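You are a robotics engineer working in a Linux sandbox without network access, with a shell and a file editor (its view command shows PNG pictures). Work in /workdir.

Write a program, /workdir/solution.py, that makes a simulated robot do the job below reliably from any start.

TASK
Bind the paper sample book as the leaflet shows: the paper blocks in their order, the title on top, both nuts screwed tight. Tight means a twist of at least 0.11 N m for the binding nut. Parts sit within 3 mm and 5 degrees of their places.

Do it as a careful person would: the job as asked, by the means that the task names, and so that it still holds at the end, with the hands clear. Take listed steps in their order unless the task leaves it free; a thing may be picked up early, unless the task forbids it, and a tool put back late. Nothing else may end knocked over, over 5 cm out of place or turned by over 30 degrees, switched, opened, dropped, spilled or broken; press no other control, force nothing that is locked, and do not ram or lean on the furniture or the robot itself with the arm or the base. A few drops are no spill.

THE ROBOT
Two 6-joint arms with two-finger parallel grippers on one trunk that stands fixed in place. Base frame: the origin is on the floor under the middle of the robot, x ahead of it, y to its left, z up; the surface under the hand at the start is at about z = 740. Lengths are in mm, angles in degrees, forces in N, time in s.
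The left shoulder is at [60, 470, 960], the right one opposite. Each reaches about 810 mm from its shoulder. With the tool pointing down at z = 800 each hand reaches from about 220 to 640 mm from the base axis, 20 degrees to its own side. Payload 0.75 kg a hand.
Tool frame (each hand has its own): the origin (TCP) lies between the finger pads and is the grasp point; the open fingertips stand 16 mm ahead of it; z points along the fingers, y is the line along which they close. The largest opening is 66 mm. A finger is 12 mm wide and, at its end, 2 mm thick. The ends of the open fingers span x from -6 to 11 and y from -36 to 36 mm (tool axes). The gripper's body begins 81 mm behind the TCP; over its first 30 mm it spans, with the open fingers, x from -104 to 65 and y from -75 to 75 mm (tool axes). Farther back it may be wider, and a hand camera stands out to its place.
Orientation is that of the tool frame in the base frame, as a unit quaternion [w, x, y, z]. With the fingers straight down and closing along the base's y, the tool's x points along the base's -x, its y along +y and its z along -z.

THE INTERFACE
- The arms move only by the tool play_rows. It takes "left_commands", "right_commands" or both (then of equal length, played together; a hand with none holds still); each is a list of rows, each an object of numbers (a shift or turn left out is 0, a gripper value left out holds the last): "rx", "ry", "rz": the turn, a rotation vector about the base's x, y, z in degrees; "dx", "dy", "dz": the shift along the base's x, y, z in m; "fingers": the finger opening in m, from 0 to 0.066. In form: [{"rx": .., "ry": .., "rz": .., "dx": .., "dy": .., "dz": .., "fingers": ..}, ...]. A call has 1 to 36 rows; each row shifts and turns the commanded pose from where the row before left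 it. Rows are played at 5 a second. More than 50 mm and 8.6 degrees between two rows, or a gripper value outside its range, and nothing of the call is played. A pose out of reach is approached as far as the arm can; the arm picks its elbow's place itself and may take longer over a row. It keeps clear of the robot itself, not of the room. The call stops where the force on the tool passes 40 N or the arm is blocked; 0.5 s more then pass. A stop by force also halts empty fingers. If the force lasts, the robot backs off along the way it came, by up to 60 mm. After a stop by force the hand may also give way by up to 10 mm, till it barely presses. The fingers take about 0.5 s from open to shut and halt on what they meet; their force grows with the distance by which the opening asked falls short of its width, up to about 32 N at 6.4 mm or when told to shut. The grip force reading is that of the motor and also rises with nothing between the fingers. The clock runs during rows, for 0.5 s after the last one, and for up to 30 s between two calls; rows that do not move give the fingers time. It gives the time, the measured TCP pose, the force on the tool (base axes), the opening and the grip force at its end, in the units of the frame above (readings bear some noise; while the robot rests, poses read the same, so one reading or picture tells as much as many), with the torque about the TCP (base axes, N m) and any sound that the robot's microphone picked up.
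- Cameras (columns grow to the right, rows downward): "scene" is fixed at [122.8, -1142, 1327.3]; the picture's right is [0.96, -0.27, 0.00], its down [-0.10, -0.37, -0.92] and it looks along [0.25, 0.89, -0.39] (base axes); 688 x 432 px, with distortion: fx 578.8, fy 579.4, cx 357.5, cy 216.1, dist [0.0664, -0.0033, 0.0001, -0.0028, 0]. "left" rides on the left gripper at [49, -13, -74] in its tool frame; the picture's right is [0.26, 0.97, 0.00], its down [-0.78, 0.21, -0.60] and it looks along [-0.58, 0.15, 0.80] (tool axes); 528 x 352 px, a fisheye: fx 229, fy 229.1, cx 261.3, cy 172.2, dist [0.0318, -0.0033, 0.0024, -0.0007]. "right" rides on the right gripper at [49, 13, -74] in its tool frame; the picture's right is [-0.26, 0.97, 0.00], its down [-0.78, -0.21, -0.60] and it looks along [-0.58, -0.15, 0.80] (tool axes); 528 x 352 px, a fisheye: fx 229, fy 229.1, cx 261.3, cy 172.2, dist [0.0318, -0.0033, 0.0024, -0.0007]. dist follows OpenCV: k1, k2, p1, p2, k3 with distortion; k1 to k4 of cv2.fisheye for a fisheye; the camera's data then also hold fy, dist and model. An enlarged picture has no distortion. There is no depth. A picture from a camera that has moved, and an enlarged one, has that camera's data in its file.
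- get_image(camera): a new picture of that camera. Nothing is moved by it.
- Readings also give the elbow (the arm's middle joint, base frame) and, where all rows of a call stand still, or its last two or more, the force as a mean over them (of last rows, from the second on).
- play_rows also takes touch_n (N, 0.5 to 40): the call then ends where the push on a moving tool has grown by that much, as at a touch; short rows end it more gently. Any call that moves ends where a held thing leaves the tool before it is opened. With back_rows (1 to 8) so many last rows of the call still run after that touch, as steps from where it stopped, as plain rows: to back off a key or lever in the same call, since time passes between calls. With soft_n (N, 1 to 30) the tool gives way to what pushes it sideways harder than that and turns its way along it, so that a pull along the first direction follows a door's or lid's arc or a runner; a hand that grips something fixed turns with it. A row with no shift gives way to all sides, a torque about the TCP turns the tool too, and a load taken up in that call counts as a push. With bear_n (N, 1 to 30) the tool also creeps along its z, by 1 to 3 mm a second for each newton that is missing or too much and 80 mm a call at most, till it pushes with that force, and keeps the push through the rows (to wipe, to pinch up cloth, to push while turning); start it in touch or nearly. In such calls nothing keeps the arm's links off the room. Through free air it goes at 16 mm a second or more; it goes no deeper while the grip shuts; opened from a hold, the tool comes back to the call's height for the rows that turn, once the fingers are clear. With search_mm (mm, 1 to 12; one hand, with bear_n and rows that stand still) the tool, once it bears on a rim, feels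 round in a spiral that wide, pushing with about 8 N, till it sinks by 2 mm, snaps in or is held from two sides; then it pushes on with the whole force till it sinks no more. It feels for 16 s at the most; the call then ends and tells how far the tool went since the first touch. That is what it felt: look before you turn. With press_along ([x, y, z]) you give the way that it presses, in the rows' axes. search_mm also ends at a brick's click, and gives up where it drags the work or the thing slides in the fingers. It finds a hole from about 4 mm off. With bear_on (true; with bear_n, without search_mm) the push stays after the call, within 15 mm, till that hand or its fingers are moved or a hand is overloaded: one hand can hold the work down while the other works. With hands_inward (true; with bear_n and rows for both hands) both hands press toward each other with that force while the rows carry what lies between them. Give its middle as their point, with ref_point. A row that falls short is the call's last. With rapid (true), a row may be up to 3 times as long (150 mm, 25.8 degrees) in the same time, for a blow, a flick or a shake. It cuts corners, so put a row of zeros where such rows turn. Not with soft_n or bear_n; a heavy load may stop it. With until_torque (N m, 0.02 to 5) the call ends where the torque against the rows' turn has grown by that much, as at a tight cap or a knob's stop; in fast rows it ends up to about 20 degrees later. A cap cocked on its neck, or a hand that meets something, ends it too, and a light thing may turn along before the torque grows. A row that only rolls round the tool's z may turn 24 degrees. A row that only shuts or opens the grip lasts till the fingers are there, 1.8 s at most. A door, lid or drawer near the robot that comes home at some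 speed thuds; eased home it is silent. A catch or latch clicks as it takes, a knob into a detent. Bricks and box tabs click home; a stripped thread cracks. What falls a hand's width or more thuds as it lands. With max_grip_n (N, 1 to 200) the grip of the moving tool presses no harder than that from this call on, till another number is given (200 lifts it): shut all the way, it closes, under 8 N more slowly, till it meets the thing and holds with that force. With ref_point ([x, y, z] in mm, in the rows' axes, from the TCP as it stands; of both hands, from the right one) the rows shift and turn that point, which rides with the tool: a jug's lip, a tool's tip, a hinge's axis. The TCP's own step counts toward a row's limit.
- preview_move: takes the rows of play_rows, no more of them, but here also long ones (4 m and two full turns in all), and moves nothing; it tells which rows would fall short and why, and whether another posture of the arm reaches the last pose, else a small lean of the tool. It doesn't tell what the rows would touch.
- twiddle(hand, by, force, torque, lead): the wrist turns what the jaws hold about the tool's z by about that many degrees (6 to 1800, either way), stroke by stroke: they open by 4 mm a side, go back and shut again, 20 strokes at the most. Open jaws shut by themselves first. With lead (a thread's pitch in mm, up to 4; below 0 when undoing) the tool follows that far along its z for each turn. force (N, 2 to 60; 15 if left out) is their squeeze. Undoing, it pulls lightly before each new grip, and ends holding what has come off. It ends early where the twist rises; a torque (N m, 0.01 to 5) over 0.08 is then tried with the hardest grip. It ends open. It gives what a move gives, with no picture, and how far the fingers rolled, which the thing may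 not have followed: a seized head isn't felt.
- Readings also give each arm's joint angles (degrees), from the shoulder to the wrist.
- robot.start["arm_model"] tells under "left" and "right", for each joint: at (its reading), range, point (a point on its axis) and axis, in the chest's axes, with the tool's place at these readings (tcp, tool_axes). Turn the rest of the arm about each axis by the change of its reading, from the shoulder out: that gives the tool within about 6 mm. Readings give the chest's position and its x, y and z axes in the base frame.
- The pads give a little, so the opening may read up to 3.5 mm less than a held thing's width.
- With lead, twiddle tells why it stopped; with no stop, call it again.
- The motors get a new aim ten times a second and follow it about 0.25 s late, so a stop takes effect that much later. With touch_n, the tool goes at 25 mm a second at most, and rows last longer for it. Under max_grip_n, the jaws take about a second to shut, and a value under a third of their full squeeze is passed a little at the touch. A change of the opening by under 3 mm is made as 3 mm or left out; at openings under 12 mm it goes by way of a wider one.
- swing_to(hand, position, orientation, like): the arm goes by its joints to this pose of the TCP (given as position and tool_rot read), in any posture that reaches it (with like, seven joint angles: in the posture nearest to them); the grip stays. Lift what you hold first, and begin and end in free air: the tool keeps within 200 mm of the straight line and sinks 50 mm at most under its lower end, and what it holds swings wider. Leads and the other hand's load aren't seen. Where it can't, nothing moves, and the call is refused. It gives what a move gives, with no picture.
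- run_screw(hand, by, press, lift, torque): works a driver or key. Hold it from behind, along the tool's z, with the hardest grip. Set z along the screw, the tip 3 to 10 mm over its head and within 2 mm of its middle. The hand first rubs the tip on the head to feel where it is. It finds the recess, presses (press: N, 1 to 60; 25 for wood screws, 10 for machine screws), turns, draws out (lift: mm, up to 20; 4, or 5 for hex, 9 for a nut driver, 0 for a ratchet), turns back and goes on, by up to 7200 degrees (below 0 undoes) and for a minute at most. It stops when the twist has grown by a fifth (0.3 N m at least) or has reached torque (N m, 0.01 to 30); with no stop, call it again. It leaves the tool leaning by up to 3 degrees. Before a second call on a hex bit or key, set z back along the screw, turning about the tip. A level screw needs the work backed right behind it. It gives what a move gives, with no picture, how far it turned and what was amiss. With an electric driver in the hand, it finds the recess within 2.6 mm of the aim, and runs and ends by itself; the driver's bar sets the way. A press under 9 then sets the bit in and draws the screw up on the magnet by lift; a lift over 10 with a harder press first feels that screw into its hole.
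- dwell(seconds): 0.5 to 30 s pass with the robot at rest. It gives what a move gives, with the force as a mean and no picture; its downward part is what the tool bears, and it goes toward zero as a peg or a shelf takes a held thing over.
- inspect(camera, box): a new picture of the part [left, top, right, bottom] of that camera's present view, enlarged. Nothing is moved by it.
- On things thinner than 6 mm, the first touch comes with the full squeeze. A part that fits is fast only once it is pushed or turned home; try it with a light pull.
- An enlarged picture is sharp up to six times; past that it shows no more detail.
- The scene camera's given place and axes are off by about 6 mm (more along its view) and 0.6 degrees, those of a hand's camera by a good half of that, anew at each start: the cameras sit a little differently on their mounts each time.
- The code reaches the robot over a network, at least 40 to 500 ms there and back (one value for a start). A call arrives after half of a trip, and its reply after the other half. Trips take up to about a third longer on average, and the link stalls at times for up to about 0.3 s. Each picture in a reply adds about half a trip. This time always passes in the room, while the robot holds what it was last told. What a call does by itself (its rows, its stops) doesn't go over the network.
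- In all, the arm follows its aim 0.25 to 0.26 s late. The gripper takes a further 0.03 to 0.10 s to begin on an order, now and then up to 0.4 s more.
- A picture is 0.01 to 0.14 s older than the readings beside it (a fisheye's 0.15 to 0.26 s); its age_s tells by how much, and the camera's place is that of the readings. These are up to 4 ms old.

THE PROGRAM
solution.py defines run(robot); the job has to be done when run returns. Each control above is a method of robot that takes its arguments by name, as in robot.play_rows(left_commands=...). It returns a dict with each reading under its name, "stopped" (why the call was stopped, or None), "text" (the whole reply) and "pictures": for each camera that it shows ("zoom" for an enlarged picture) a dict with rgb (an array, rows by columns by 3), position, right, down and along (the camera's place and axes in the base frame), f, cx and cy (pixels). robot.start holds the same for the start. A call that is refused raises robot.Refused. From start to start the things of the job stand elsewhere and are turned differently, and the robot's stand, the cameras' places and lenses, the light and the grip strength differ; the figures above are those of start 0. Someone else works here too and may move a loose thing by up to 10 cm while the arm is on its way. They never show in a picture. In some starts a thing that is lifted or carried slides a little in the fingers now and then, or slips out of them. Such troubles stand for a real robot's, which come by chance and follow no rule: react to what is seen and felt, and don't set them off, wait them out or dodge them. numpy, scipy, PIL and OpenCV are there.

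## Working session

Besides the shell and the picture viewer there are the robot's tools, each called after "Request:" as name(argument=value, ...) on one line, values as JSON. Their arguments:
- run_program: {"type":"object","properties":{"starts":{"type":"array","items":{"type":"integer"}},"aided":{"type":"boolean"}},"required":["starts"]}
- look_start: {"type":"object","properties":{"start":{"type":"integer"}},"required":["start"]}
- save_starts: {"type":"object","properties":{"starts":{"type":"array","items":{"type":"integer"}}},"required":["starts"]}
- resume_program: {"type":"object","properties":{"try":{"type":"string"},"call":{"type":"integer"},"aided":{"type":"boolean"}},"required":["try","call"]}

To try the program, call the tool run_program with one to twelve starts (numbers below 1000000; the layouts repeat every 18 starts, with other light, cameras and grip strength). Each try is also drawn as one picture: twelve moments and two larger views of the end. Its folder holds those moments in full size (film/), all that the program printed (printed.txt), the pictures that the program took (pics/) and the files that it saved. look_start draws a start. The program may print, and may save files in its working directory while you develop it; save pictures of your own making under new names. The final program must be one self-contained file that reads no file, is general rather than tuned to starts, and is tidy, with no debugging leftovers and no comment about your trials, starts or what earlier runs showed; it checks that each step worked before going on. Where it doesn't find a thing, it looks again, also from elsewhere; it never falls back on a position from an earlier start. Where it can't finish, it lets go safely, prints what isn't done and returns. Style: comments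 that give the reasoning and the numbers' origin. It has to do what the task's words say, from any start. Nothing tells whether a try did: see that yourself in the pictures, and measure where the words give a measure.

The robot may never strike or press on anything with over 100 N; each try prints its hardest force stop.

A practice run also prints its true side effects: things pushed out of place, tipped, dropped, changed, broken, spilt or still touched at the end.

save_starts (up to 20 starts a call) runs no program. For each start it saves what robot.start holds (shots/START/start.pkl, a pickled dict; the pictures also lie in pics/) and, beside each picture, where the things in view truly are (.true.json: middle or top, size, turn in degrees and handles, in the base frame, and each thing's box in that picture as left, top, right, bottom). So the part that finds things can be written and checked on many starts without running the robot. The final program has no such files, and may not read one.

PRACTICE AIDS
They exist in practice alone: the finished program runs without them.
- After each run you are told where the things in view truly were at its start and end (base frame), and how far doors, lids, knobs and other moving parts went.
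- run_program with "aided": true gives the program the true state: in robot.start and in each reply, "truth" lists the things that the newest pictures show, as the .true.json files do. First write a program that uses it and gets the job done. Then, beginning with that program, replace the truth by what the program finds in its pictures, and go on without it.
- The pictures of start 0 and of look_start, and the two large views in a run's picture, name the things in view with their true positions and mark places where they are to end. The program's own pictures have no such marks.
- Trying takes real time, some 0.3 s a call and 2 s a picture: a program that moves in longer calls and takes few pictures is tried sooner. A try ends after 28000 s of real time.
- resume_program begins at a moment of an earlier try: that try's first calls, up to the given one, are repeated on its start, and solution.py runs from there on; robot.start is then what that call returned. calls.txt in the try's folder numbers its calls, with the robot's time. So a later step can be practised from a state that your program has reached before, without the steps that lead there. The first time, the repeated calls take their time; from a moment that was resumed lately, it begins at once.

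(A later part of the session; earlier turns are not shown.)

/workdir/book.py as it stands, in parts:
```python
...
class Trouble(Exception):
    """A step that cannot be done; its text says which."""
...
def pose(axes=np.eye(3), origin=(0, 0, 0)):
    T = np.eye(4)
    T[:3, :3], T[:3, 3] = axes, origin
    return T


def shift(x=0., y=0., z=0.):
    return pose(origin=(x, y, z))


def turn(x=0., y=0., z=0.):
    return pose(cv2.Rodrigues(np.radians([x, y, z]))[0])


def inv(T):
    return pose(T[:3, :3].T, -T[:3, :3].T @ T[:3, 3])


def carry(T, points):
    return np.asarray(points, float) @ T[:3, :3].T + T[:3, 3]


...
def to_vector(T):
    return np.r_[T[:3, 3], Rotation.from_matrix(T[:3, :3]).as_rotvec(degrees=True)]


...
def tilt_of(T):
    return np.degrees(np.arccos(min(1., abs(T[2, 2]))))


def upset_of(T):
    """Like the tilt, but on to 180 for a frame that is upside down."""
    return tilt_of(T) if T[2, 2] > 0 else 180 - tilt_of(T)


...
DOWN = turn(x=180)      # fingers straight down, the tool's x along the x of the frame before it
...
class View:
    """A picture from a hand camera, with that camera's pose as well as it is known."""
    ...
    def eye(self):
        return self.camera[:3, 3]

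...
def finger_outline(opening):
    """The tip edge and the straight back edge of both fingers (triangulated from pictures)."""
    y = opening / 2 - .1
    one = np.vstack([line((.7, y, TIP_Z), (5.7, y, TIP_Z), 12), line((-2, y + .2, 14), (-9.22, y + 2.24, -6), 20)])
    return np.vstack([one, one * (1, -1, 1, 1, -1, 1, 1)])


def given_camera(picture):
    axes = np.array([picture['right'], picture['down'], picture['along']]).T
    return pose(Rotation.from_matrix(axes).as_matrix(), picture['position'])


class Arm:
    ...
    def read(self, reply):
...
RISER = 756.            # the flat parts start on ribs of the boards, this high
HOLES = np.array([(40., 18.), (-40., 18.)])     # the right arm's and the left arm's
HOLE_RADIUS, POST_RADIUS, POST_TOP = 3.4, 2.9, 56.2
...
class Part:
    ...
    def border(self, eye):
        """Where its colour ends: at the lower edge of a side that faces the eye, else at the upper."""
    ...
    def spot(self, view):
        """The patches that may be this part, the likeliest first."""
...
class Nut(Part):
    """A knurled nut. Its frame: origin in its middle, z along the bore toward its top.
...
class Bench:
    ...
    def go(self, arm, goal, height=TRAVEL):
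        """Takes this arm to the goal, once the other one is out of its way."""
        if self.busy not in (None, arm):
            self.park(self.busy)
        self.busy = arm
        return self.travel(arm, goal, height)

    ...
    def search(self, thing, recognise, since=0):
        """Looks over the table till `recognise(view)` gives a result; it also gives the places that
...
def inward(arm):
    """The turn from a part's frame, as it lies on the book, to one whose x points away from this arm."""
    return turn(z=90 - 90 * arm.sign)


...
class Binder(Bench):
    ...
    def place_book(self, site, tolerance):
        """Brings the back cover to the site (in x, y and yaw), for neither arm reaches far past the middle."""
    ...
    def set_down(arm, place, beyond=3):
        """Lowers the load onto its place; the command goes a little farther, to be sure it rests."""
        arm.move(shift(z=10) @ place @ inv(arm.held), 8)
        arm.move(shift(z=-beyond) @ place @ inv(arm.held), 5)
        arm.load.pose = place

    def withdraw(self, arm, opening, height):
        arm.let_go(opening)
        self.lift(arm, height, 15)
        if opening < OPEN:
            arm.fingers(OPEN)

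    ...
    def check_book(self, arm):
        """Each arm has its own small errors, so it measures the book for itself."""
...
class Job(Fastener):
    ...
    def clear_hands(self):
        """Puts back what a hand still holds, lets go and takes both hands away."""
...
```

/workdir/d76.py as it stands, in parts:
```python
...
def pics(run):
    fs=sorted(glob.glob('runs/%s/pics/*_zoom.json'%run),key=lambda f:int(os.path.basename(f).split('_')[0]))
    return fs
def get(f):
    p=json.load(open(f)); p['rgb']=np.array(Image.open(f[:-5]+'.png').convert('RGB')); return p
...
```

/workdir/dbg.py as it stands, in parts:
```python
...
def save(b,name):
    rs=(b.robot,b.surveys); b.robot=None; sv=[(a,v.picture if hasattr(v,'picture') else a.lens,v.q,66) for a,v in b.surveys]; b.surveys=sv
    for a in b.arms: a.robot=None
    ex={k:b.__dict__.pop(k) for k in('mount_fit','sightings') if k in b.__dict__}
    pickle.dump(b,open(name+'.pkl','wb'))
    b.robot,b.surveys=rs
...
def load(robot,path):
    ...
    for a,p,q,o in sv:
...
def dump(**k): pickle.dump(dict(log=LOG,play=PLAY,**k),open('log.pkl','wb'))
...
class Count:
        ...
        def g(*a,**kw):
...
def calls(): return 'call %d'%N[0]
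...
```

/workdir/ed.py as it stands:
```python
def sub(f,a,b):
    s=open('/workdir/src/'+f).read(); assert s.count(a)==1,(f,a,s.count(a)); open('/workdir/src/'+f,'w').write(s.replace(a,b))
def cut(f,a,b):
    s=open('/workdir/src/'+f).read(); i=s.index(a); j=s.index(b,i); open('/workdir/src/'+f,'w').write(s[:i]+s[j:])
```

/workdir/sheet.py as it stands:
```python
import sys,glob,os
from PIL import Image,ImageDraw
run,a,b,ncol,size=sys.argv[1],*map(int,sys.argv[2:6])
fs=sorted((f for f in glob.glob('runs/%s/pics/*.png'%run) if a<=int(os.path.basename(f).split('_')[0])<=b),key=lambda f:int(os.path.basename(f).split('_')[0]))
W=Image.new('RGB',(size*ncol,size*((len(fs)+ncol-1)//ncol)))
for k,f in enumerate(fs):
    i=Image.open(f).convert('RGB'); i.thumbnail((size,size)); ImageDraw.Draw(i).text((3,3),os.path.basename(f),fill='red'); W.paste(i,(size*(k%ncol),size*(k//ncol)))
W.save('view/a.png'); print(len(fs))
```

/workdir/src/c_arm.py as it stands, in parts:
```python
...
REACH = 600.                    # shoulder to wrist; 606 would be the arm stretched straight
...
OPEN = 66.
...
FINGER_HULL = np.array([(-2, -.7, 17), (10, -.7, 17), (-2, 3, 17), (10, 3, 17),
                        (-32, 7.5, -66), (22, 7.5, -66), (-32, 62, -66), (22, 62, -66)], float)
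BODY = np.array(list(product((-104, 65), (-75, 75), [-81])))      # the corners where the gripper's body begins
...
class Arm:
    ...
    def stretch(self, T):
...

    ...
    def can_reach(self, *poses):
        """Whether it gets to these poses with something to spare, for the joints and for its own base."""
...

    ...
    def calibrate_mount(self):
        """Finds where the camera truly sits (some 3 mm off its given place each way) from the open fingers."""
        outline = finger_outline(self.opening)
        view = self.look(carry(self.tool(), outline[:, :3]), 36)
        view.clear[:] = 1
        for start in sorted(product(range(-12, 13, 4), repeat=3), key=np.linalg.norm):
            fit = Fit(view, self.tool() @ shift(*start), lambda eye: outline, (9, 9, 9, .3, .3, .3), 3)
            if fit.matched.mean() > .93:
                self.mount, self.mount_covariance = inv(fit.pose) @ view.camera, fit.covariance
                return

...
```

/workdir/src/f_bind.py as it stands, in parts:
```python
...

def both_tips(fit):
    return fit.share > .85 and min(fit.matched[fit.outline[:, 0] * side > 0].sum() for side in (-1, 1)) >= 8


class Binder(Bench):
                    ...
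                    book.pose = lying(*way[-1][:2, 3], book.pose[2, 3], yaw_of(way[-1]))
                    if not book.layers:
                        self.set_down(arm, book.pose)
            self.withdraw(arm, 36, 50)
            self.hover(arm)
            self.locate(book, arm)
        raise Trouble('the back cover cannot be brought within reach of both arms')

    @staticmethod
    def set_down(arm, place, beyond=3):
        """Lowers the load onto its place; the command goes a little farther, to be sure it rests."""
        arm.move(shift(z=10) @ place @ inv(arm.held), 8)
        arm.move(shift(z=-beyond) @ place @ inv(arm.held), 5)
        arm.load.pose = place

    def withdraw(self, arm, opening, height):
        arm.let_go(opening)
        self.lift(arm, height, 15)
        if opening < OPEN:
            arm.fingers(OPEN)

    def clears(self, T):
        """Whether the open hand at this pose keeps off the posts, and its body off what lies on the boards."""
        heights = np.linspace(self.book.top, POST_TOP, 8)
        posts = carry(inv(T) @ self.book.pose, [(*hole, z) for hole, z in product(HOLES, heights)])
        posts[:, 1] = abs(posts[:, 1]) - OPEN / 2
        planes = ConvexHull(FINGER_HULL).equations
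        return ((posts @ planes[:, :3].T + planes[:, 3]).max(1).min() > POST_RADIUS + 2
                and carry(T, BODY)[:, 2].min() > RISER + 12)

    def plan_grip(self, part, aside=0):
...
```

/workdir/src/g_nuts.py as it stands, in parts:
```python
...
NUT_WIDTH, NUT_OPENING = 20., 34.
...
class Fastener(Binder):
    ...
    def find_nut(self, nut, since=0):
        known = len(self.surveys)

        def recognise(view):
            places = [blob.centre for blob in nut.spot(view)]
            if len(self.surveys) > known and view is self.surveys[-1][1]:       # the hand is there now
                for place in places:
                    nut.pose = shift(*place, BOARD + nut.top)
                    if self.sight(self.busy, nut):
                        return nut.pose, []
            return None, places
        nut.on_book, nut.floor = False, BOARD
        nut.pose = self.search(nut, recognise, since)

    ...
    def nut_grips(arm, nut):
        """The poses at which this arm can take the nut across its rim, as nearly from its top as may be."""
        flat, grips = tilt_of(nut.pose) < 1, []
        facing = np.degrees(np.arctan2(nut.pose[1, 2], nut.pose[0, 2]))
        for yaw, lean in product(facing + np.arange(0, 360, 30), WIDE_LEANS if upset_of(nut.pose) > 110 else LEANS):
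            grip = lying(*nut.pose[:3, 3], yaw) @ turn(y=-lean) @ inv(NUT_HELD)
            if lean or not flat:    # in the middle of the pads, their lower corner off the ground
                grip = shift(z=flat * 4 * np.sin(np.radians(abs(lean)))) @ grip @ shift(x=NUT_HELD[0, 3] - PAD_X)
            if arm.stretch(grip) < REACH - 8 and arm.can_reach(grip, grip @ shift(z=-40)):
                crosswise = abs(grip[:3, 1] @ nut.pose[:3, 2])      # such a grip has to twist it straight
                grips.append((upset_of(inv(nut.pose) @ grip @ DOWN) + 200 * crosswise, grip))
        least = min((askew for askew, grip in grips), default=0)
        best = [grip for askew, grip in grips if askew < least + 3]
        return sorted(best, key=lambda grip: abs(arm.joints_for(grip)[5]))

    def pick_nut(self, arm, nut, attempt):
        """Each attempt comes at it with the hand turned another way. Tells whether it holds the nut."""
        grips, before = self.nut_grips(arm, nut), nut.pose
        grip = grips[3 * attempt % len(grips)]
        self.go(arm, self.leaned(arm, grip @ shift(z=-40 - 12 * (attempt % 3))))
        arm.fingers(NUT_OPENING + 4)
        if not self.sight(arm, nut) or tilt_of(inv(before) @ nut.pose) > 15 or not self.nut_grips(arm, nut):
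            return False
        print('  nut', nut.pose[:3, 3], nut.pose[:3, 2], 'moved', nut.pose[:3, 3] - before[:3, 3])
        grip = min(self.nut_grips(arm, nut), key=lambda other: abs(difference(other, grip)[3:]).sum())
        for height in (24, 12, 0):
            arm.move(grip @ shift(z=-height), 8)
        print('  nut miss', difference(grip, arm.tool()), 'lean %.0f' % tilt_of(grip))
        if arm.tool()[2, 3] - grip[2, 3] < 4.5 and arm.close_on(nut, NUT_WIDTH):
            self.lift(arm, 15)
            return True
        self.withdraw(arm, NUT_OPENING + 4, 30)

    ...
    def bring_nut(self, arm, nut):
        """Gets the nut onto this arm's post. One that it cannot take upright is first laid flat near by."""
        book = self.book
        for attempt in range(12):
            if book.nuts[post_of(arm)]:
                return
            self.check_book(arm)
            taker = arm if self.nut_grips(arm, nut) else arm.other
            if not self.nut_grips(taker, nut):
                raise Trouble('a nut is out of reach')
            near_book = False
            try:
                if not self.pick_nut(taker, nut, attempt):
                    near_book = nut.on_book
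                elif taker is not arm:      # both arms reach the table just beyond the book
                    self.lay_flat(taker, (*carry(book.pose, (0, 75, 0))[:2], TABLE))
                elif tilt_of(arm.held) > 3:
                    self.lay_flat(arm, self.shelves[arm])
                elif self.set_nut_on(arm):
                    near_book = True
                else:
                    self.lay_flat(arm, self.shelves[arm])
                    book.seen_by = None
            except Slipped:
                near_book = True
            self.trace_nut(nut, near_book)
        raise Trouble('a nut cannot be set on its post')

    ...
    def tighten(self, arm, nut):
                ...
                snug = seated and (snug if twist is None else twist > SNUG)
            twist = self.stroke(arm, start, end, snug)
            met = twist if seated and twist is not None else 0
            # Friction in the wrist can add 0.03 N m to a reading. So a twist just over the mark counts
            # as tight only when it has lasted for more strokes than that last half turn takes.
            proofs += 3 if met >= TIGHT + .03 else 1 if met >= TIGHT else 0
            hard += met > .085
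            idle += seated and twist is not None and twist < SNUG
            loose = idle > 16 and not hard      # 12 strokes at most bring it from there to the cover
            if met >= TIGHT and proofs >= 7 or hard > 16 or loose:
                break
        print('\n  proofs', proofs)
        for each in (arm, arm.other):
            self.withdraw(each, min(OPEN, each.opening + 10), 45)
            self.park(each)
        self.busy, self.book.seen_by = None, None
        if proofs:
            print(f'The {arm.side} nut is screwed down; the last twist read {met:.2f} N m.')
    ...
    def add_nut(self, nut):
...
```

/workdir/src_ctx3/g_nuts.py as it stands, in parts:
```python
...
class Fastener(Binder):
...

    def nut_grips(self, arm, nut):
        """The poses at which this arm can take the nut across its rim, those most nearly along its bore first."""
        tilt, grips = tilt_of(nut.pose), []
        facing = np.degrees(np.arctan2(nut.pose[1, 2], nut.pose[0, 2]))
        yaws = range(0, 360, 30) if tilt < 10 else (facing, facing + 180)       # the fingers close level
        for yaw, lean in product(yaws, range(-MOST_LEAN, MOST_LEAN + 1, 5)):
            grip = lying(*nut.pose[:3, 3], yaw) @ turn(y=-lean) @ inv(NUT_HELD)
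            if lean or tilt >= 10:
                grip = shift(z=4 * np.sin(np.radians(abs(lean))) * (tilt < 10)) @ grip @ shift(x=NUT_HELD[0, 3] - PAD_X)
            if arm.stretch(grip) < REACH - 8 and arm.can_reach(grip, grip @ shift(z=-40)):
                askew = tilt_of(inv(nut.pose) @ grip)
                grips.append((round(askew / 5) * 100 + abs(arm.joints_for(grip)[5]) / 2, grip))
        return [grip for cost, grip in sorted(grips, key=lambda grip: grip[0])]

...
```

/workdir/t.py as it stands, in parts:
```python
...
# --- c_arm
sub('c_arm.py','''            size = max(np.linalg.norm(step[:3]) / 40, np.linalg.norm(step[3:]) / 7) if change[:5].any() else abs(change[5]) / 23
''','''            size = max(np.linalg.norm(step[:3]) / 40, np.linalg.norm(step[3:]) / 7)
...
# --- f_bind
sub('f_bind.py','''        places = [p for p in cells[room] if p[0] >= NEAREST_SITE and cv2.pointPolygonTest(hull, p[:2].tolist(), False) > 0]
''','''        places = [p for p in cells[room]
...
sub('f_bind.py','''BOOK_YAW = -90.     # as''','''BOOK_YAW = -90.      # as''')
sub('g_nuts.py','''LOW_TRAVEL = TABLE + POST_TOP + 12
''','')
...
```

```bash
cd /workdir && cat > d80.py <<'E'
import sys; sys.path.insert(0,'/workdir')
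from d76 import *
for run in sys.argv[1:]:
  n=run.split('start')[1]; L=pickle.load(open('runs/059_start%s/log.pkl'%n,'rb'))['log']
  m0={s:next(e['mount'] for e in L if e['side']==s) for s in('left','right')}
  fs=pics(run)
  for side in('left','right'):
    a=ARMS[side]
    f=next((f for f in fs if json.load(open(f))['position'][1]*a.sign>0 and (side=='left' or json.load(open(f))['position'][1]<-60)),None)
    p=get(f); cam=given_camera(p); v=View(p,cam,m0[side],66); v.clear[:]=1; tool=cam@inv(m0[side])
    for op in (65.9,66.1):
      o=finger_outline(op)
      for start in sorted(product(range(-12, 13, 4), repeat=3), key=np.linalg.norm):
        fit = Fit(v, tool @ shift(*start), lambda eye: o, (9, 9, 9, .3, .3, .3), 3)
        if fit.matched.mean()>.88: print(run,side,op,start,'%.3f %.2f'%(fit.matched.mean(),fit.clarity),to_vector(inv(fit.pose)@cam)[:3])
        if fit.matched.mean()+fit.clarity>1.9: break
E
OMP_NUM_THREADS=1 timeout 300 python d80.py 057_start87 059_start87 057_start90 059_start90
```

```text
057_start87 left 65.9 (0, 0, 0) 0.938 0.80 [ 44.5  -12.02 -74.27]
057_start87 left 65.9 (-4, 0, 0) 1.000 1.00 [ 47.28 -14.72 -79.62]
057_start87 left 66.1 (0, 0, 0) 0.938 0.80 [ 44.64 -12.06 -74.54]
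057_start87 left 66.1 (-4, 0, 0) 1.000 1.00 [ 47.42 -14.77 -79.91]
057_start87 right 65.9 (0, 0, 0) 1.000 0.99 [ 47.34  14.01 -68.38]
057_start87 right 66.1 (0, 0, 0) 1.000 0.99 [ 47.49  14.05 -68.64]
059_start87 left 65.9 (0, 0, 0) 0.922 0.80 [ 44.51 -12.01 -74.26]
059_start87 left 65.9 (-4, 0, 0) 1.000 1.00 [ 47.28 -14.72 -79.63]
059_start87 left 66.1 (0, 0, 0) 0.922 0.80 [ 44.64 -12.06 -74.55]
059_start87 left 66.1 (-4, 0, 0) 1.000 1.00 [ 47.42 -14.77 -79.92]
059_start87 right 65.9 (0, 0, 0) 1.000 0.98 [ 47.33  14.01 -68.4 ]
059_start87 right 66.1 (0, 0, 0) 1.000 0.98 [ 47.48  14.06 -68.65]
057_start90 left 65.9 (0, 0, 0) 0.938 0.77 [ 49.39 -14.22 -68.91]
057_start90 left 65.9 (-4, 0, 0) 1.000 1.00 [ 54.71 -12.25 -77.94]
057_start90 left 66.1 (0, 0, 0) 0.922 0.77 [ 49.54 -14.25 -69.22]
057_start90 left 66.1 (-4, 0, 0) 1.000 1.00 [ 54.88 -12.28 -78.23]
057_start90 right 65.9 (0, -4, 0) 0.969 0.74 [ 47.95  15.99 -70.54]
057_start90 right 65.9 (-4, -4, 0) 0.969 0.74 [ 47.95  15.99 -70.54]
057_start90 right 65.9 (-4, 0, 4) 1.000 0.98 [ 53.38  14.11 -79.97]
057_start90 right 66.1 (0, -4, 0) 0.969 0.74 [ 48.1   16.04 -70.8 ]
057_start90 right 66.1 (-4, -4, 0) 0.969 0.74 [ 48.1   16.04 -70.8 ]
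057_start90 right 66.1 (0, -4, -4) 0.969 0.74 [ 48.1   16.04 -70.79]
057_start90 right 66.1 (0, -4, 4) 0.969 0.74 [ 48.1   16.04 -70.8 ]
057_start90 right 66.1 (-4, -4, -4) 0.969 0.74 [ 48.1   16.04 -70.79]
057_start90 right 66.1 (-4, -4, 4) 1.000 0.98 [ 53.54  14.16 -80.26]
059_start90 left 65.9 (0, 0, 0) 0.922 0.76 [ 49.39 -14.22 -68.89]
059_start90 left 65.9 (-4, 0, 0) 1.000 1.00 [ 54.71 -12.25 -77.94]
059_start90 left 66.1 (0, 0, 0) 0.922 0.76 [ 49.54 -14.27 -69.12]
059_start90 left 66.1 (-4, 0, 0) 1.000 1.00 [ 54.88 -12.29 -78.22]
059_start90 right 65.9 (0, -4, 0) 0.984 0.74 [ 47.94  15.99 -70.55]
059_start90 right 65.9 (-4, -4, 0) 0.906 0.57 [ 49.1   15.55 -73.03]
059_start90 right 65.9 (0, -4, -4) 0.984 0.74 [ 47.94  16.   -70.54]
059_start90 right 65.9 (-4, -4, -4) 0.984 0.74 [ 47.94  15.99 -70.54]
059_start90 right 65.9 (-4, -4, 4) 1.000 0.98 [ 53.37  14.11 -79.99]
059_start90 right 66.1 (0, -4, 0) 0.984 0.74 [ 48.09  16.04 -70.8 ]
059_start90 right 66.1 (-4, -4, 0) 0.938 0.57 [ 49.28  15.61 -73.3 ]
059_start90 right 66.1 (0, -4, -4) 0.984 0.74 [ 48.09  16.04 -70.8 ]
059_start90 right 66.1 (0, -4, 4) 0.984 0.74 [ 48.09  16.04 -70.8 ]
059_start90 right 66.1 (-4, -4, -4) 0.984 0.74 [ 48.09  16.04 -70.8 ]
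059_start90 right 66.1 (-4, -4, 4) 1.000 0.98 [ 53.54  14.16 -80.28]
```

```bash
cd /workdir && ls runs | sed 's/_start.*//' | uniq -c | tail -22 | tr '\n' ' '; cp -r src src_ctx10 && cat > e1.py <<'E'
from ed import *
sub('c_arm.py','''            if fit.matched.mean() > .93:
''','''            if fit.matched.mean() + fit.clarity > 1.88:     # true edges give over 1.95, a finger's struts under 1.8
''')
sub('f_bind.py','''def both_tips(fit):''','''def finger_gap(T, opening, points):
    """How far at least these points are from the fingers, with the tool at this pose."""
    points, planes = carry(inv(T), points), ConvexHull(FINGER_HULL).equations
    points[:, 1] = abs(points[:, 1]) - opening / 2
    return (points @ planes[:, :3].T + planes[:, 3]).max(1).min()


def both_tips(fit):''')
sub('f_bind.py','''        posts = carry(inv(T) @ self.book.pose, [(*hole, z) for hole, z in product(HOLES, heights)])
        posts[:, 1] = abs(posts[:, 1]) - OPEN / 2
        planes = ConvexHull(FINGER_HULL).equations
        return ((posts @ planes[:, :3].T + planes[:, 3]).max(1).min() > POST_RADIUS + 2
                and carry(T, BODY)[:, 2].min() > RISER + 12)
''','''        posts = carry(self.book.pose, [(*hole, z) for hole, z in product(HOLES, heights)])
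        return finger_gap(T, OPEN, posts) > POST_RADIUS + 2 and carry(T, BODY)[:, 2].min() > RISER + 12
''')
sub('g_nuts.py','''    @staticmethod
    def nut_grips(arm, nut):
        """The poses at which this arm can take the nut across its rim, as nearly from its top as may be."""
        flat, grips = tilt_of(nut.pose) < 1, []
''','''    def nut_grips(self, arm, nut):
        """The poses at which this arm can take the nut across its rim, as nearly from its top as may be.
        If it has fallen close beside the book, the hand has to lean away from that."""
        book, flat, grips = self.book, tilt_of(nut.pose) < 1, []
        rim = book.border((0, 0))[:, :3]
        sides = carry(book.pose, np.vstack([rim * (1, 1, share) for share in (.2, .6, 1)]))
''')
sub('g_nuts.py','''            if arm.stretch(grip) < REACH - 8 and arm.can_reach(grip, grip @ shift(z=-40)):
''','''            if (arm.stretch(grip) < REACH - 8 and (nut.on_book or finger_gap(grip, NUT_OPENING + 4, sides) > 2)
                    and arm.can_reach(grip, grip @ shift(z=-40))):
''')
sub('g_nuts.py','''            loose = idle > 16 and not hard      # 12 strokes at most bring it from there to the cover
''','''            loose = idle > 24 and not hard      # more strokes than the whole thread takes
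''')
E
python e1.py && python build.py && cat > d81.py <<'E'
import sys; sys.path.insert(0,'/workdir')
from dbg import *
b=load(None,'runs/059_start98/s6.pkl'); bk=b.book
import time
for x,y in [(0,41),(0,45),(0,50),(0,56),(0,62),(0,-41),(75,0),(-75,0),(-80,10),(60,41),(-74,40),(74,-40)]:
  for up in (np.eye(4),turn(y=90),turn(x=90),DOWN):
    n=Nut(); n.pose=bk.pose@shift(x,y,5 if abs(up[2,2])>.5 else 9.8)@up; s=''
    for a in b.arms:
        t=time.time(); g=b.nut_grips(a,n); s+='  %s %d'%(a.side[0],len(g))+(' lean %.0f askew %.0f'%(tilt_of(g[0]),upset_of(inv(n.pose)@g[0]@DOWN)) if g else '')
    print((x,y),up[:3,2],s,'%.2f'%(time.time()-t))
E
OMP_NUM_THREADS=1 timeout 300 python d81.py
```

```text
      1 035       1 036       1 037       1 038       6 039       1 040       4 041      12 042      12 043       2 044      12 048      12 049      12 050       1 051       1 052       1 053      12 054      12 055       3 056      12 057       8 058       6 059 (0, 41) [0. 0. 1.]   l 4 lean 0 askew 0  r 4 lean 0 askew 0 0.07
(0, 41) [1. 0. 0.]   l 2 lean 15 askew 75  r 2 lean 30 askew 60 0.06
(0, 41) [ 0. -1.  0.]   l 1 lean 5 askew 95  r 1 lean 5 askew 95 0.06
(0, 41) [ 0. -0. -1.]   l 1 lean 35 askew 145  r 1 lean 25 askew 155 0.07
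(0, 45) [0. 0. 1.]   l 2 lean 0 askew 0  r 2 lean 0 askew 0 0.05
(0, 45) [1. 0. 0.]   l 1 lean 15 askew 75  r 2 lean 30 askew 60 0.06
(0, 45) [ 0. -1.  0.]   l 1 lean 0 askew 90  r 1 lean 0 askew 90 0.06
(0, 45) [ 0. -0. -1.]   l 1 lean 35 askew 145  r 1 lean 30 askew 150 0.05
(0, 50) [0. 0. 1.]   l 1 lean 5 askew 5  r 1 lean 5 askew 5 0.02
(0, 50) [1. 0. 0.]   l 9 lean 15 askew 90  r 4 lean 5 askew 90 0.03
(0, 50) [ 0. -1.  0.]   l 1 lean 5 askew 85  r 1 lean 5 askew 85 0.03
(0, 50) [ 0. -0. -1.]   l 1 lean 30 askew 150  r 1 lean 5 askew 175 0.02
(0, 56) [0. 0. 1.]   l 1 lean 0 askew 0  r 1 lean 0 askew 0 0.02
(0, 56) [1. 0. 0.]   l 3 lean 30 askew 105  r 6 lean 0 askew 90 0.04
(0, 56) [ 0. -1.  0.]   l 1 lean 15 askew 75  r 1 lean 15 askew 75 0.03
(0, 56) [ 0. -0. -1.]   l 1 lean 30 askew 150  r 1 lean 35 askew 145 0.03
(0, 62) [0. 0. 1.]   l 2 lean 0 askew 0  r 2 lean 0 askew 0 0.03
(0, 62) [1. 0. 0.]   l 1 lean 10 askew 85  r 2 lean 15 askew 83 0.05
(0, 62) [ 0. -1.  0.]   l 1 lean 20 askew 70  r 1 lean 20 askew 70 0.04
(0, 62) [ 0. -0. -1.]   l 2 lean 25 askew 155  r 1 lean 35 askew 145 0.04
(0, -41) [0. 0. 1.]   l 3 lean 0 askew 0  r 4 lean 0 askew 0 0.09
(0, -41) [1. 0. 0.]   l 1 lean 25 askew 65  r 2 lean 30 askew 60 0.09
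(0, -41) [ 0. -1.  0.]   l 2 lean 30 askew 60  r 2 lean 30 askew 60 0.09
(0, -41) [ 0. -0. -1.]   l 3 lean 25 askew 155  r 1 lean 35 askew 145 0.09
(75, 0) [0. 0. 1.]   l 1 lean 0 askew 0  r 1 lean 0 askew 0 0.05
(75, 0) [1. 0. 0.]   l 9 lean 5 askew 90  r 2 lean 30 askew 60 0.07
(75, 0) [ 0. -1.  0.]   l 1 lean 20 askew 70  r 1 lean 20 askew 70 0.07
(75, 0) [ 0. -0. -1.]   l 1 lean 20 askew 160  r 1 lean 25 askew 155 0.05
(-75, 0) [0. 0. 1.]   l 1 lean 0 askew 0  r 2 lean 15 askew 15 0.02
(-75, 0) [1. 0. 0.]   l 1 lean 5 askew 95  r 0 0.01
(-75, 0) [ 0. -1.  0.]   l 1 lean 20 askew 70  r 0 0.01
(-75, 0) [ 0. -0. -1.]   l 1 lean 25 askew 155  r 1 lean 25 askew 155 0.02
(-80, 10) [0. 0. 1.]   l 1 lean 5 askew 5  r 0 0.01
(-80, 10) [1. 0. 0.]   l 1 lean 0 askew 90  r 0 0.01
(-80, 10) [ 0. -1.  0.]   l 2 lean 15 askew 75  r 0 0.01
(-80, 10) [ 0. -0. -1.]   l 1 lean 45 askew 135  r 0 0.01
(60, 41) [0. 0. 1.]   l 1 lean 0 askew 0  r 1 lean 0 askew 0 0.07
(60, 41) [1. 0. 0.]   l 3 lean 0 askew 90  r 4 lean 30 askew 76 0.08
(60, 41) [ 0. -1.  0.]   l 1 lean 10 askew 81  r 1 lean 5 askew 95 0.08
(60, 41) [ 0. -0. -1.]   l 1 lean 5 askew 175  r 1 lean 45 askew 135 0.09
(-74, 40) [0. 0. 1.]   l 3 lean 0 askew 0  r 1 lean 15 askew 15 0.01
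(-74, 40) [1. 0. 0.]   l 1 lean 10 askew 100  r 1 lean 15 askew 77 0.01
(-74, 40) [ 0. -1.  0.]   l 1 lean 10 askew 100  r 1 lean 15 askew 83 0.01
(-74, 40) [ 0. -0. -1.]   l 3 lean 45 askew 135  r 1 lean 20 askew 160 0.02
(74, -40) [0. 0. 1.]   l 3 lean 0 askew 0  r 2 lean 0 askew 0 0.13
(74, -40) [1. 0. 0.]   l 2 lean 10 askew 81  r 2 lean 30 askew 60 0.14
(74, -40) [ 0. -1.  0.]   l 2 lean 30 askew 60  r 2 lean 30 askew 60 0.14
(74, -40) [ 0. -0. -1.]   l 1 lean 40 askew 140  r 3 lean 45 askew 135 0.20
```

```bash
cd /workdir && OMP_NUM_THREADS=1 timeout 400 python d77.py 051 052 053 054 > d77.out 2>&1; wc -l d77.out; python - <<'E'
import re
rows=[l for l in open('/workdir/d77.out') if 'best' in l]
t=[sum(map(float,re.search(r'best (\S+) (\S+)',l).groups())) for l in rows]; w=[float(re.search(r'wrong (\S+)',l).group(1)) for l in rows]
print(len(rows),sorted(t)[:8],sorted(w)[-8:])
for l in rows:
    if 'OFF' in l: print(l[:200])
E
```

```text
27 d77.out
27 [1.17, 1.17, 1.18, 1.97, 1.98, 1.98, 1.99, 1.99] [1.62, 1.66, 1.71, 1.72, 1.73, 1.76, 1.78, 1.79]
051_start55 l best 0.22 0.96 [ 45.17 -10.63 -64.92] at 50; best wrong 1.11 FIRST OFF None

052_start55 l best 0.20 0.97 [ 45.14 -10.62 -64.94] at 50; best wrong 1.11 FIRST OFF None

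053_start55 l best 0.20 0.97 [ 45.14 -10.62 -64.94] at 50; best wrong 1.11 FIRST OFF None
```

```bash
cd /workdir && cat > e1.py <<'E'
from ed import *
sub('g_nuts.py','''        rim = book.border((0, 0))[:, :3]
        sides = carry(book.pose, np.vstack([rim * (1, 1, share) for share in (.2, .6, 1)]))
''','''        grid = np.array(list(product(np.linspace(-1, 1, 27), np.linspace(-1, 1, 13), (.2, .6, 1))))
        stack = carry(book.pose, grid * (*book.half, book.top))
''')
sub('g_nuts.py','NUT_OPENING + 4, sides)','NUT_OPENING + 4, stack)')
E
python e1.py && python build.py && OMP_NUM_THREADS=1 timeout 300 python d81.py
```

```text
(0, 41) [0. 0. 1.]   l 0  r 0 0.02
(0, 41) [1. 0. 0.]   l 5 lean 20 askew 90  r 1 lean 5 askew 90 0.02
(0, 41) [ 0. -1.  0.]   l 1 lean 5 askew 95  r 1 lean 5 askew 95 0.02
(0, 41) [ 0. -0. -1.]   l 0  r 0 0.02
(0, 45) [0. 0. 1.]   l 1 lean 15 askew 15  r 0 0.02
(0, 45) [1. 0. 0.]   l 7 lean 20 askew 90  r 2 lean 5 askew 90 0.03
(0, 45) [ 0. -1.  0.]   l 1 lean 0 askew 90  r 1 lean 0 askew 90 0.02
(0, 45) [ 0. -0. -1.]   l 1 lean 15 askew 165  r 0 0.02
(0, 50) [0. 0. 1.]   l 1 lean 5 askew 5  r 1 lean 5 askew 5 0.02
(0, 50) [1. 0. 0.]   l 9 lean 15 askew 90  r 4 lean 5 askew 90 0.03
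(0, 50) [ 0. -1.  0.]   l 1 lean 5 askew 85  r 1 lean 5 askew 85 0.03
(0, 50) [ 0. -0. -1.]   l 2 lean 30 askew 150  r 1 lean 5 askew 175 0.03
(0, 56) [0. 0. 1.]   l 1 lean 0 askew 0  r 1 lean 0 askew 0 0.02
(0, 56) [1. 0. 0.]   l 3 lean 30 askew 105  r 6 lean 0 askew 90 0.04
(0, 56) [ 0. -1.  0.]   l 1 lean 15 askew 75  r 1 lean 15 askew 75 0.04
(0, 56) [ 0. -0. -1.]   l 1 lean 30 askew 150  r 1 lean 5 askew 175 0.03
(0, 62) [0. 0. 1.]   l 2 lean 0 askew 0  r 2 lean 0 askew 0 0.04
(0, 62) [1. 0. 0.]   l 1 lean 10 askew 85  r 2 lean 15 askew 83 0.05
(0, 62) [ 0. -1.  0.]   l 1 lean 20 askew 70  r 1 lean 20 askew 70 0.05
(0, 62) [ 0. -0. -1.]   l 2 lean 25 askew 155  r 1 lean 35 askew 145 0.05
(0, -41) [0. 0. 1.]   l 0  r 0 0.02
(0, -41) [1. 0. 0.]   l 9 lean 30 askew 90  r 9 lean 30 askew 90 0.05
(0, -41) [ 0. -1.  0.]   l 2 lean 30 askew 60  r 2 lean 30 askew 60 0.05
(0, -41) [ 0. -0. -1.]   l 0  r 0 0.03
(75, 0) [0. 0. 1.]   l 0  r 0 0.02
(75, 0) [1. 0. 0.]   l 0  r 2 lean 30 askew 60 0.06
(75, 0) [ 0. -1.  0.]   l 0  r 9 lean 20 askew 90 0.06
(75, 0) [ 0. -0. -1.]   l 0  r 0 0.03
(-75, 0) [0. 0. 1.]   l 0  r 0 0.01
(-75, 0) [1. 0. 0.]   l 1 lean 5 askew 95  r 0 0.01
(-75, 0) [ 0. -1.  0.]   l 9 lean 20 askew 90  r 0 0.01
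(-75, 0) [ 0. -0. -1.]   l 0  r 0 0.01
(-80, 10) [0. 0. 1.]   l 1 lean 5 askew 5  r 0 0.01
(-80, 10) [1. 0. 0.]   l 1 lean 0 askew 90  r 0 0.01
(-80, 10) [ 0. -1.  0.]   l 12 lean 10 askew 90  r 0 0.01
(-80, 10) [ 0. -0. -1.]   l 2 lean 45 askew 135  r 0 0.01
(60, 41) [0. 0. 1.]   l 2 lean 0 askew 0  r 2 lean 0 askew 0 0.09
(60, 41) [1. 0. 0.]   l 3 lean 0 askew 90  r 4 lean 30 askew 76 0.09
(60, 41) [ 0. -1.  0.]   l 1 lean 10 askew 81  r 1 lean 5 askew 95 0.09
(60, 41) [ 0. -0. -1.]   l 1 lean 5 askew 175  r 1 lean 45 askew 135 0.11
(-74, 40) [0. 0. 1.]   l 3 lean 0 askew 0  r 1 lean 15 askew 15 0.02
(-74, 40) [1. 0. 0.]   l 1 lean 10 askew 100  r 1 lean 15 askew 77 0.01
(-74, 40) [ 0. -1.  0.]   l 1 lean 10 askew 100  r 1 lean 15 askew 83 0.01
(-74, 40) [ 0. -0. -1.]   l 3 lean 45 askew 135  r 1 lean 20 askew 160 0.02
(74, -40) [0. 0. 1.]   l 3 lean 0 askew 0  r 2 lean 0 askew 0 0.14
(74, -40) [1. 0. 0.]   l 2 lean 10 askew 81  r 2 lean 30 askew 60 0.16
(74, -40) [ 0. -1.  0.]   l 2 lean 30 askew 60  r 2 lean 30 askew 60 0.16
(74, -40) [ 0. -0. -1.]   l 1 lean 40 askew 140  r 3 lean 45 askew 135 0.22
```

```bash
cd /workdir && cat > e1.py <<'E'
from ed import *
sub('g_nuts.py','''            taker = arm if self.nut_grips(arm, nut) else arm.other
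            if not self.nut_grips(taker, nut):
                raise Trouble('a nut is out of reach')
            near_book = False
            try:
                if not self.pick_nut(taker, nut, attempt):
''','''            taker = arm if self.nut_grips(arm, nut) else arm.other
            near_book = False
            try:
                if not self.nut_grips(taker, nut):
                    self.slide_away_from(nut)
                elif not self.pick_nut(taker, nut, attempt):
''')
sub('g_nuts.py','''    def pick_nut(self, arm, nut, attempt):''','''    def slide_away_from(self, nut):
        """Where no grip is left, the book has to give way, if that is what hinders."""
        book = self.book
        place = carry(inv(book.pose), nut.pose[:3, 3])[:2]
        away = np.clip(place, -book.half, book.half) - place
        if not 0 < np.linalg.norm(away) < 30:
            raise Trouble('a nut is out of reach')
        self.place_book(book.pose @ shift(*20 * away / np.linalg.norm(away)), (8, 8, 10))

    def pick_nut(self, arm, nut, attempt):''')
E
python e1.py && python build.py && cat > drv_side.py <<'E'
import sys,traceback,io,time,os; sys.path.insert(0,'/workdir')
from dbg import *
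class Done(Exception): pass
def run(robot):
  out=sys.stdout; sys.stdout=open('out.txt','w',buffering=1); t0=time.time(); robot=Count(robot); end='OK'
  b=load(robot,'/workdir/runs/059_start87/s6.pkl'); bk=b.book
  def tighten(*a): raise Done()
  Job.tighten=tighten
  try:
    nut=Nut(); b.find_nut(nut); arm=nut.arm=b.arms[0]; b.check_book(arm)
    assert b.pick_nut(arm,nut,0)
    T=bk.pose@shift(-10,58,5)@inward(arm)@turn(z=90)@inv(arm.held)
    if not arm.can_reach(T): T=bk.pose@shift(-10,58,5)@inward(arm)@turn(z=-90)@inv(arm.held)
    b.go(arm,shift(z=60)@T); b.set_down(arm,T@arm.held,1); b.withdraw(arm,38,70); b.find_nut(nut,len(b.surveys))
    p=carry(inv(bk.pose),nut.pose[:3,3]); print('nut at',p)
    b.place_book(bk.pose@shift(y=p[1]-39),(3,3,5)); b.find_nut(nut,len(b.surveys)); print('nut at',carry(inv(bk.pose),nut.pose[:3,3]),calls())
    b.site=bk.pose.copy()
    b.add_nut(nut)
  except Done: pass
  except Exception as e: traceback.print_exc(file=sys.stdout); end='FAIL %r'%(e,)
  b.clear_hands()
  print('END',end,calls(),'real %.0f'%(time.time()-t0)); dump(); sys.stdout=out; print(open('out.txt').read()[-3500:])
E
cp drv_side.py solution.py
```

```text
(no output)
```

Request:
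resume_program(try="059_start87", call=420)

```text
start 87: the program ran to its end; ended at 870 s after 100 calls; force stops 0; side effects: none; picture: runs/060_start87/film.png
truly, at the start (base frame, mm): back cover middle [568.0, 21.0, 768.0], turned 85.0 degrees; blue paper block middle [501.0, -242.0, 760.0], turned -92.0 degrees; green paper block middle [380.0, 333.0, 760.0], turned -89.0 degrees; yellow paper block middle [570.0, 339.0, 760.0], turned -91.0 degrees; pink paper block middle [406.0, -240.0, 760.0], turned -92.0 degrees; white paper block middle [475.0, 336.0, 760.0], turned -88.0 degrees; front cover middle [596.0, -244.0, 757.0], turned -94.0 degrees; binding nut middle [467.0, 238.0, 753.0], turned -166.0 degrees; binding nut middle [632.0, -147.0, 753.0], turned -57.0 degrees; cover board middle [491.0, -232.0, 748.0], turned -91.0 degrees; paper board middle [465.0, 326.0, 748.0], turned -88.0 degrees
truly, at the end (base frame, mm): back cover middle [597.0, -11.0, 768.0], turned -85.0 degrees; blue paper block middle [597.0, -10.0, 747.0], turned -85.0 degrees; green paper block middle [596.0, -10.0, 755.0], turned -85.0 degrees; yellow paper block middle [597.0, -11.0, 763.0], turned -85.0 degrees; pink paper block middle [596.0, -11.0, 771.0], turned -85.0 degrees; white paper block middle [597.0, -11.0, 779.0], turned -85.0 degrees; front cover middle [597.0, -10.0, 784.0], turned -85.0 degrees; binding nut middle [632.0, 38.0, 745.0], turned -92.0 degrees; binding nut middle [632.0, -147.0, 753.0], turned -57.0 degrees; paper board middle [465.0, 326.0, 748.0], turned -88.0 degrees; cover board middle [491.0, -232.0, 748.0], turned -91.0 degrees
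  nut [458.73 242.41 752.03] [0. 0. 1.] moved [-0.44 -0.26  0.87]
  nut miss [ 0.66 -1.19  0.3  -0.23 -0.39 -0.18] lean 0
nut at [143.83 261.87  13.4 ]
   (weak sight of book in pic 6: 0.88)
Traceback (most recent call last):
  File "solution.py", line 16, in run
    b.place_book(bk.pose@shift(y=p[1]-39),(3,3,5)); b.find_nut(nut,len(b.surveys)); print('nut at',carry(inv(bk.pose),nut.pose[:3,3]),calls())
    ~~~~~~~~~~~~^^^^^^^^^^^^^^^^^^^^^^^^^^^^^^^^^^
  File "/workdir/book.py", line 1149, in place_book
    raise Trouble('the back cover cannot be brought within reach of both arms')
book.Trouble: the back cover cannot be brought within reach of both arms
END FAIL Trouble('the back cover cannot be brought within reach of both arms') call 100 real 184
```

```bash
cd /workdir && ls runs/060_start87/pics | grep png | head -12; python sheet.py 060_start87 0 520 4 400
```

```text
463_zoom.png
467_left.png
468_zoom.png
470_zoom.png
474_zoom.png
491_left.png
492_zoom.png
495_zoom.png
510_zoom.png
514_zoom.png
528_zoom.png
530_zoom.png
10
```

View /workdir/view/a.png

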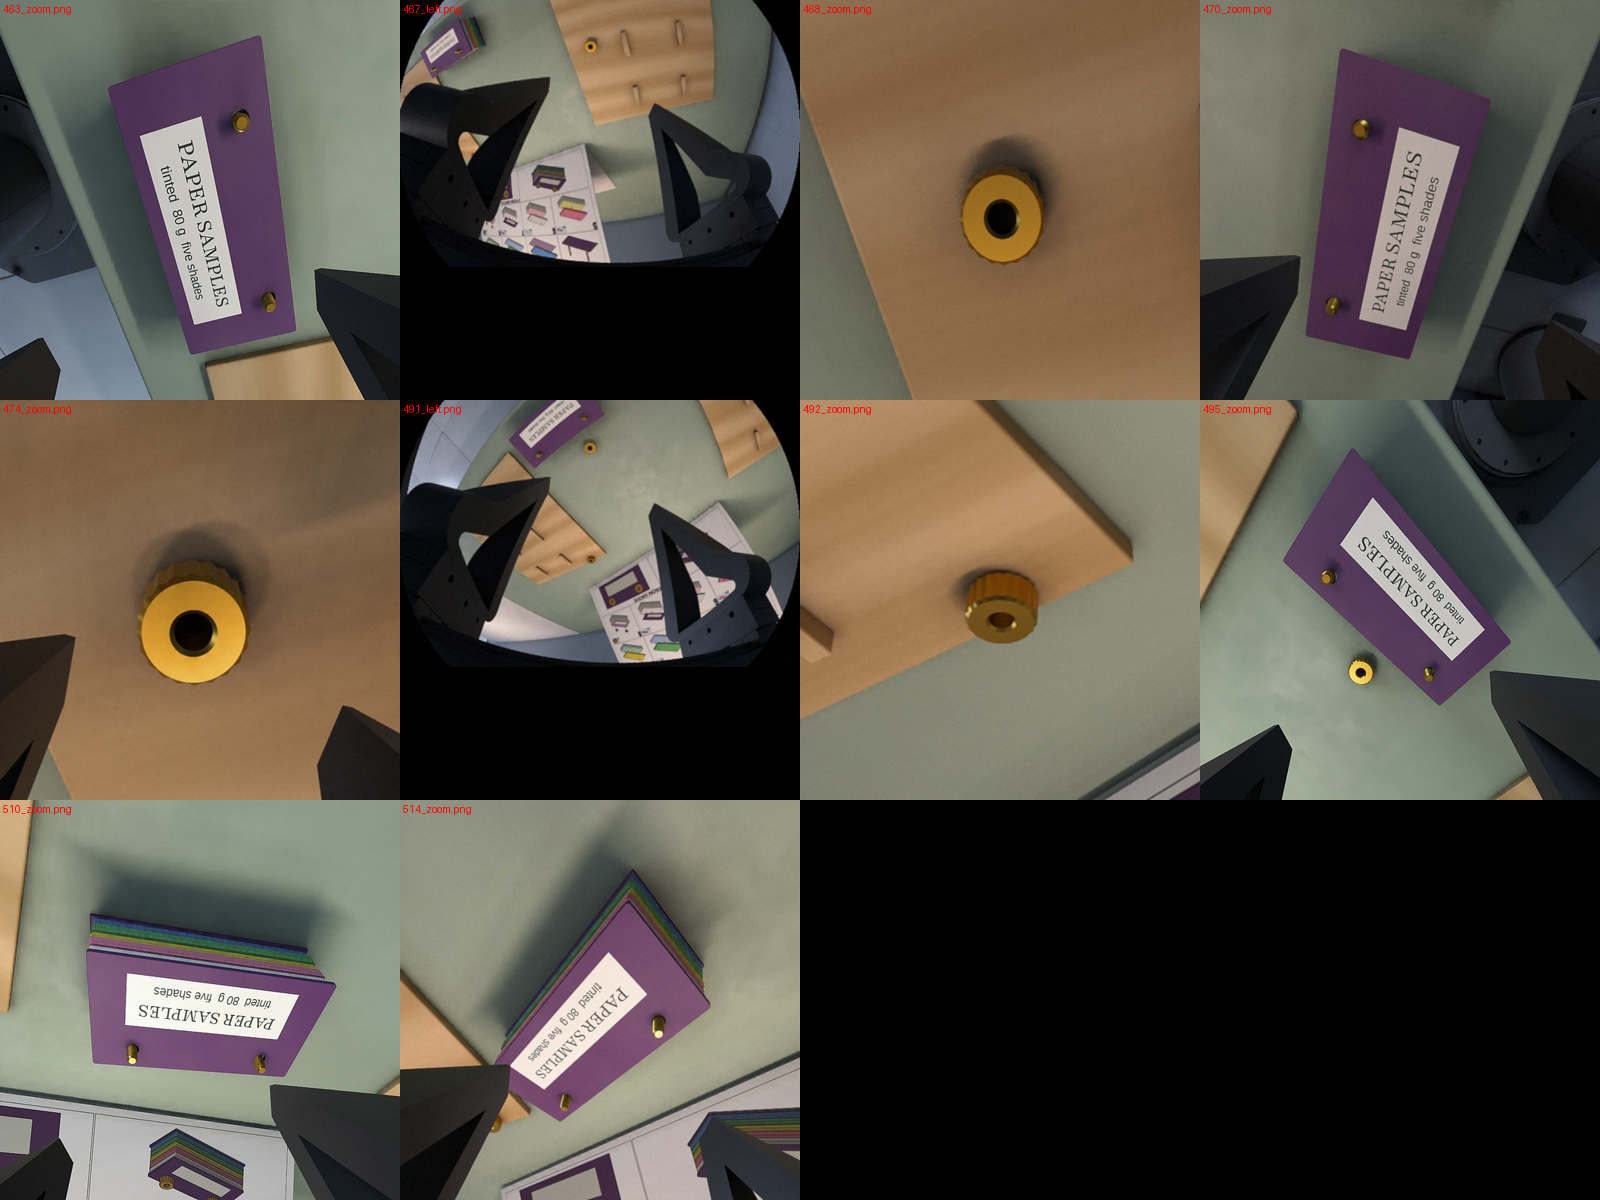

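```bash
cd /workdir && cat > e1.py <<'E'
from ed import *
sub('g_nuts.py','''        known = len(self.surveys)

        def recognise(view):
            places = [blob.centre for blob in nut.spot(view)]
''','''        known, last = len(self.surveys), nut.pose

        def recognise(view):
            places = [blob.centre for blob in nut.spot(view)]
            if last is not None:        # the other nut may show as well
                places.sort(key=lambda place: np.linalg.norm(place - last[:2, 3]))
''')
E
python e1.py && python build.py
```

```text
(no output)
```

Request:
resume_program(try="059_start87", call=420)

```text
start 87: the program ran to its end; ended at 897 s after 168 calls; force stops 0; side effects: none; picture: runs/061_start87/film.png
truly, at the start (base frame, mm): back cover middle [568.0, 21.0, 768.0], turned 85.0 degrees; blue paper block middle [501.0, -242.0, 760.0], turned -92.0 degrees; green paper block middle [380.0, 333.0, 760.0], turned -89.0 degrees; yellow paper block middle [570.0, 339.0, 760.0], turned -91.0 degrees; pink paper block middle [406.0, -240.0, 760.0], turned -92.0 degrees; white paper block middle [475.0, 336.0, 760.0], turned -88.0 degrees; front cover middle [596.0, -244.0, 757.0], turned -94.0 degrees; binding nut middle [467.0, 238.0, 753.0], turned -166.0 degrees; binding nut middle [632.0, -147.0, 753.0], turned -57.0 degrees; cover board middle [491.0, -232.0, 748.0], turned -91.0 degrees; paper board middle [465.0, 326.0, 748.0], turned -88.0 degrees
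truly, at the end (base frame, mm): back cover middle [389.0, -3.0, 768.0], turned -88.0 degrees; blue paper block middle [389.0, -4.0, 747.0], turned -89.0 degrees; green paper block middle [389.0, -4.0, 755.0], turned -89.0 degrees; yellow paper block middle [389.0, -4.0, 763.0], turned -88.0 degrees; pink paper block middle [389.0, -4.0, 771.0], turned -88.0 degrees; white paper block middle [389.0, -4.0, 779.0], turned -88.0 degrees; front cover middle [389.0, -4.0, 784.0], turned -89.0 degrees; binding nut middle [436.0, 6.0, 745.0], turned -165.0 degrees; binding nut middle [406.0, 37.0, 797.0], turned -176.0 degrees; paper board middle [465.0, 326.0, 748.0], turned -88.0 degrees; cover board middle [491.0, -232.0, 748.0], turned -91.0 degrees
  nut [458.76 242.41 752.2 ] [0. 0. 1.] moved [-0.61 -0.1   1.03]
  nut miss [ 0.41 -0.98  0.21 -0.04 -0.17 -0.41] lean 0
nut at [-11.26  59.08   6.61]
   (no sight of nut in pic 13)
nut at [141.45 239.99  14.23] call 76
  nut [ 624.16 -144.36  753.61] [0. 0. 1.] moved [-1.97  0.26  0.73]
  nut miss [ 0.14 -0.04  0.41  0.11 -0.02 -0.01] lean 20
  lay tilt 0 lean 20
  nut [463.01   2.11 744.93] [0. 0. 1.] moved [ 0.98  2.14 -3.48]
  nut miss [ 1.41 -0.04  0.79 -0.03 -0.18 -0.3 ] lean 15
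  lay tilt 0 lean 15
  nut [422.96 335.82 751.54] [0. 0. 1.] moved [-0.51 -0.26  0.36]
  nut miss [-0.25  0.21 -0.23  0.22 -0.26 -0.23] lean 0
  held [ 1.42  0.12 10.99] tilt 2.1 share 1.00 0.97
  no post
  held [ 1.57  0.01 10.71] tilt 2.6 share 0.99 0.98
  rough [-2.3  -8.06  1.19  0.03  0.04  0.98] 0.87 post [-0.05 -0.08  0.01] 0.84
  nut depth 6.9 7/3.1 5/1.4 3/0.6 3/0.5 5/0.3 4/1.1 4/0.5 4/0.5 2/0.4 -0/0.6 -3/0.2 -3/0.1 -6/1.6 -6/1.4 -6/1.1 -7/0.6 -7/0.4 -7/0.1 -7/0.2 -7/0.1 -7/0.1 -7/0.1 push 8.1
  on book [-39.26  19.14  55.84] 0.92
END OK call 168 real 229
```

```bash
cd /workdir && cat > d82.py <<'E'
import sys; sys.path.insert(0,'/workdir')
from dbg import *
from PIL import Image,ImageDraw
run=sys.argv[1]; ks=list(map(int,sys.argv[2:])); L=pickle.load(open('runs/%s/log.pkl'%run,'rb'))['log']
W=Image.new('RGB',(530*3,400*((len(ks)+2)//3)))
for j,k in enumerate(ks):
    i=Image.fromarray(L[k]['pic']['rgb']); i.thumbnail((530,400)); ImageDraw.Draw(i).text((3,3),'%d %s'%(k,L[k]['side']),fill='red'); W.paste(i,(530*(j%3),400*(j//3)))
W.save('view/a.png')
E
python d82.py 061_start87 10 11 12 13 14 15
```

```text
(no output)
```

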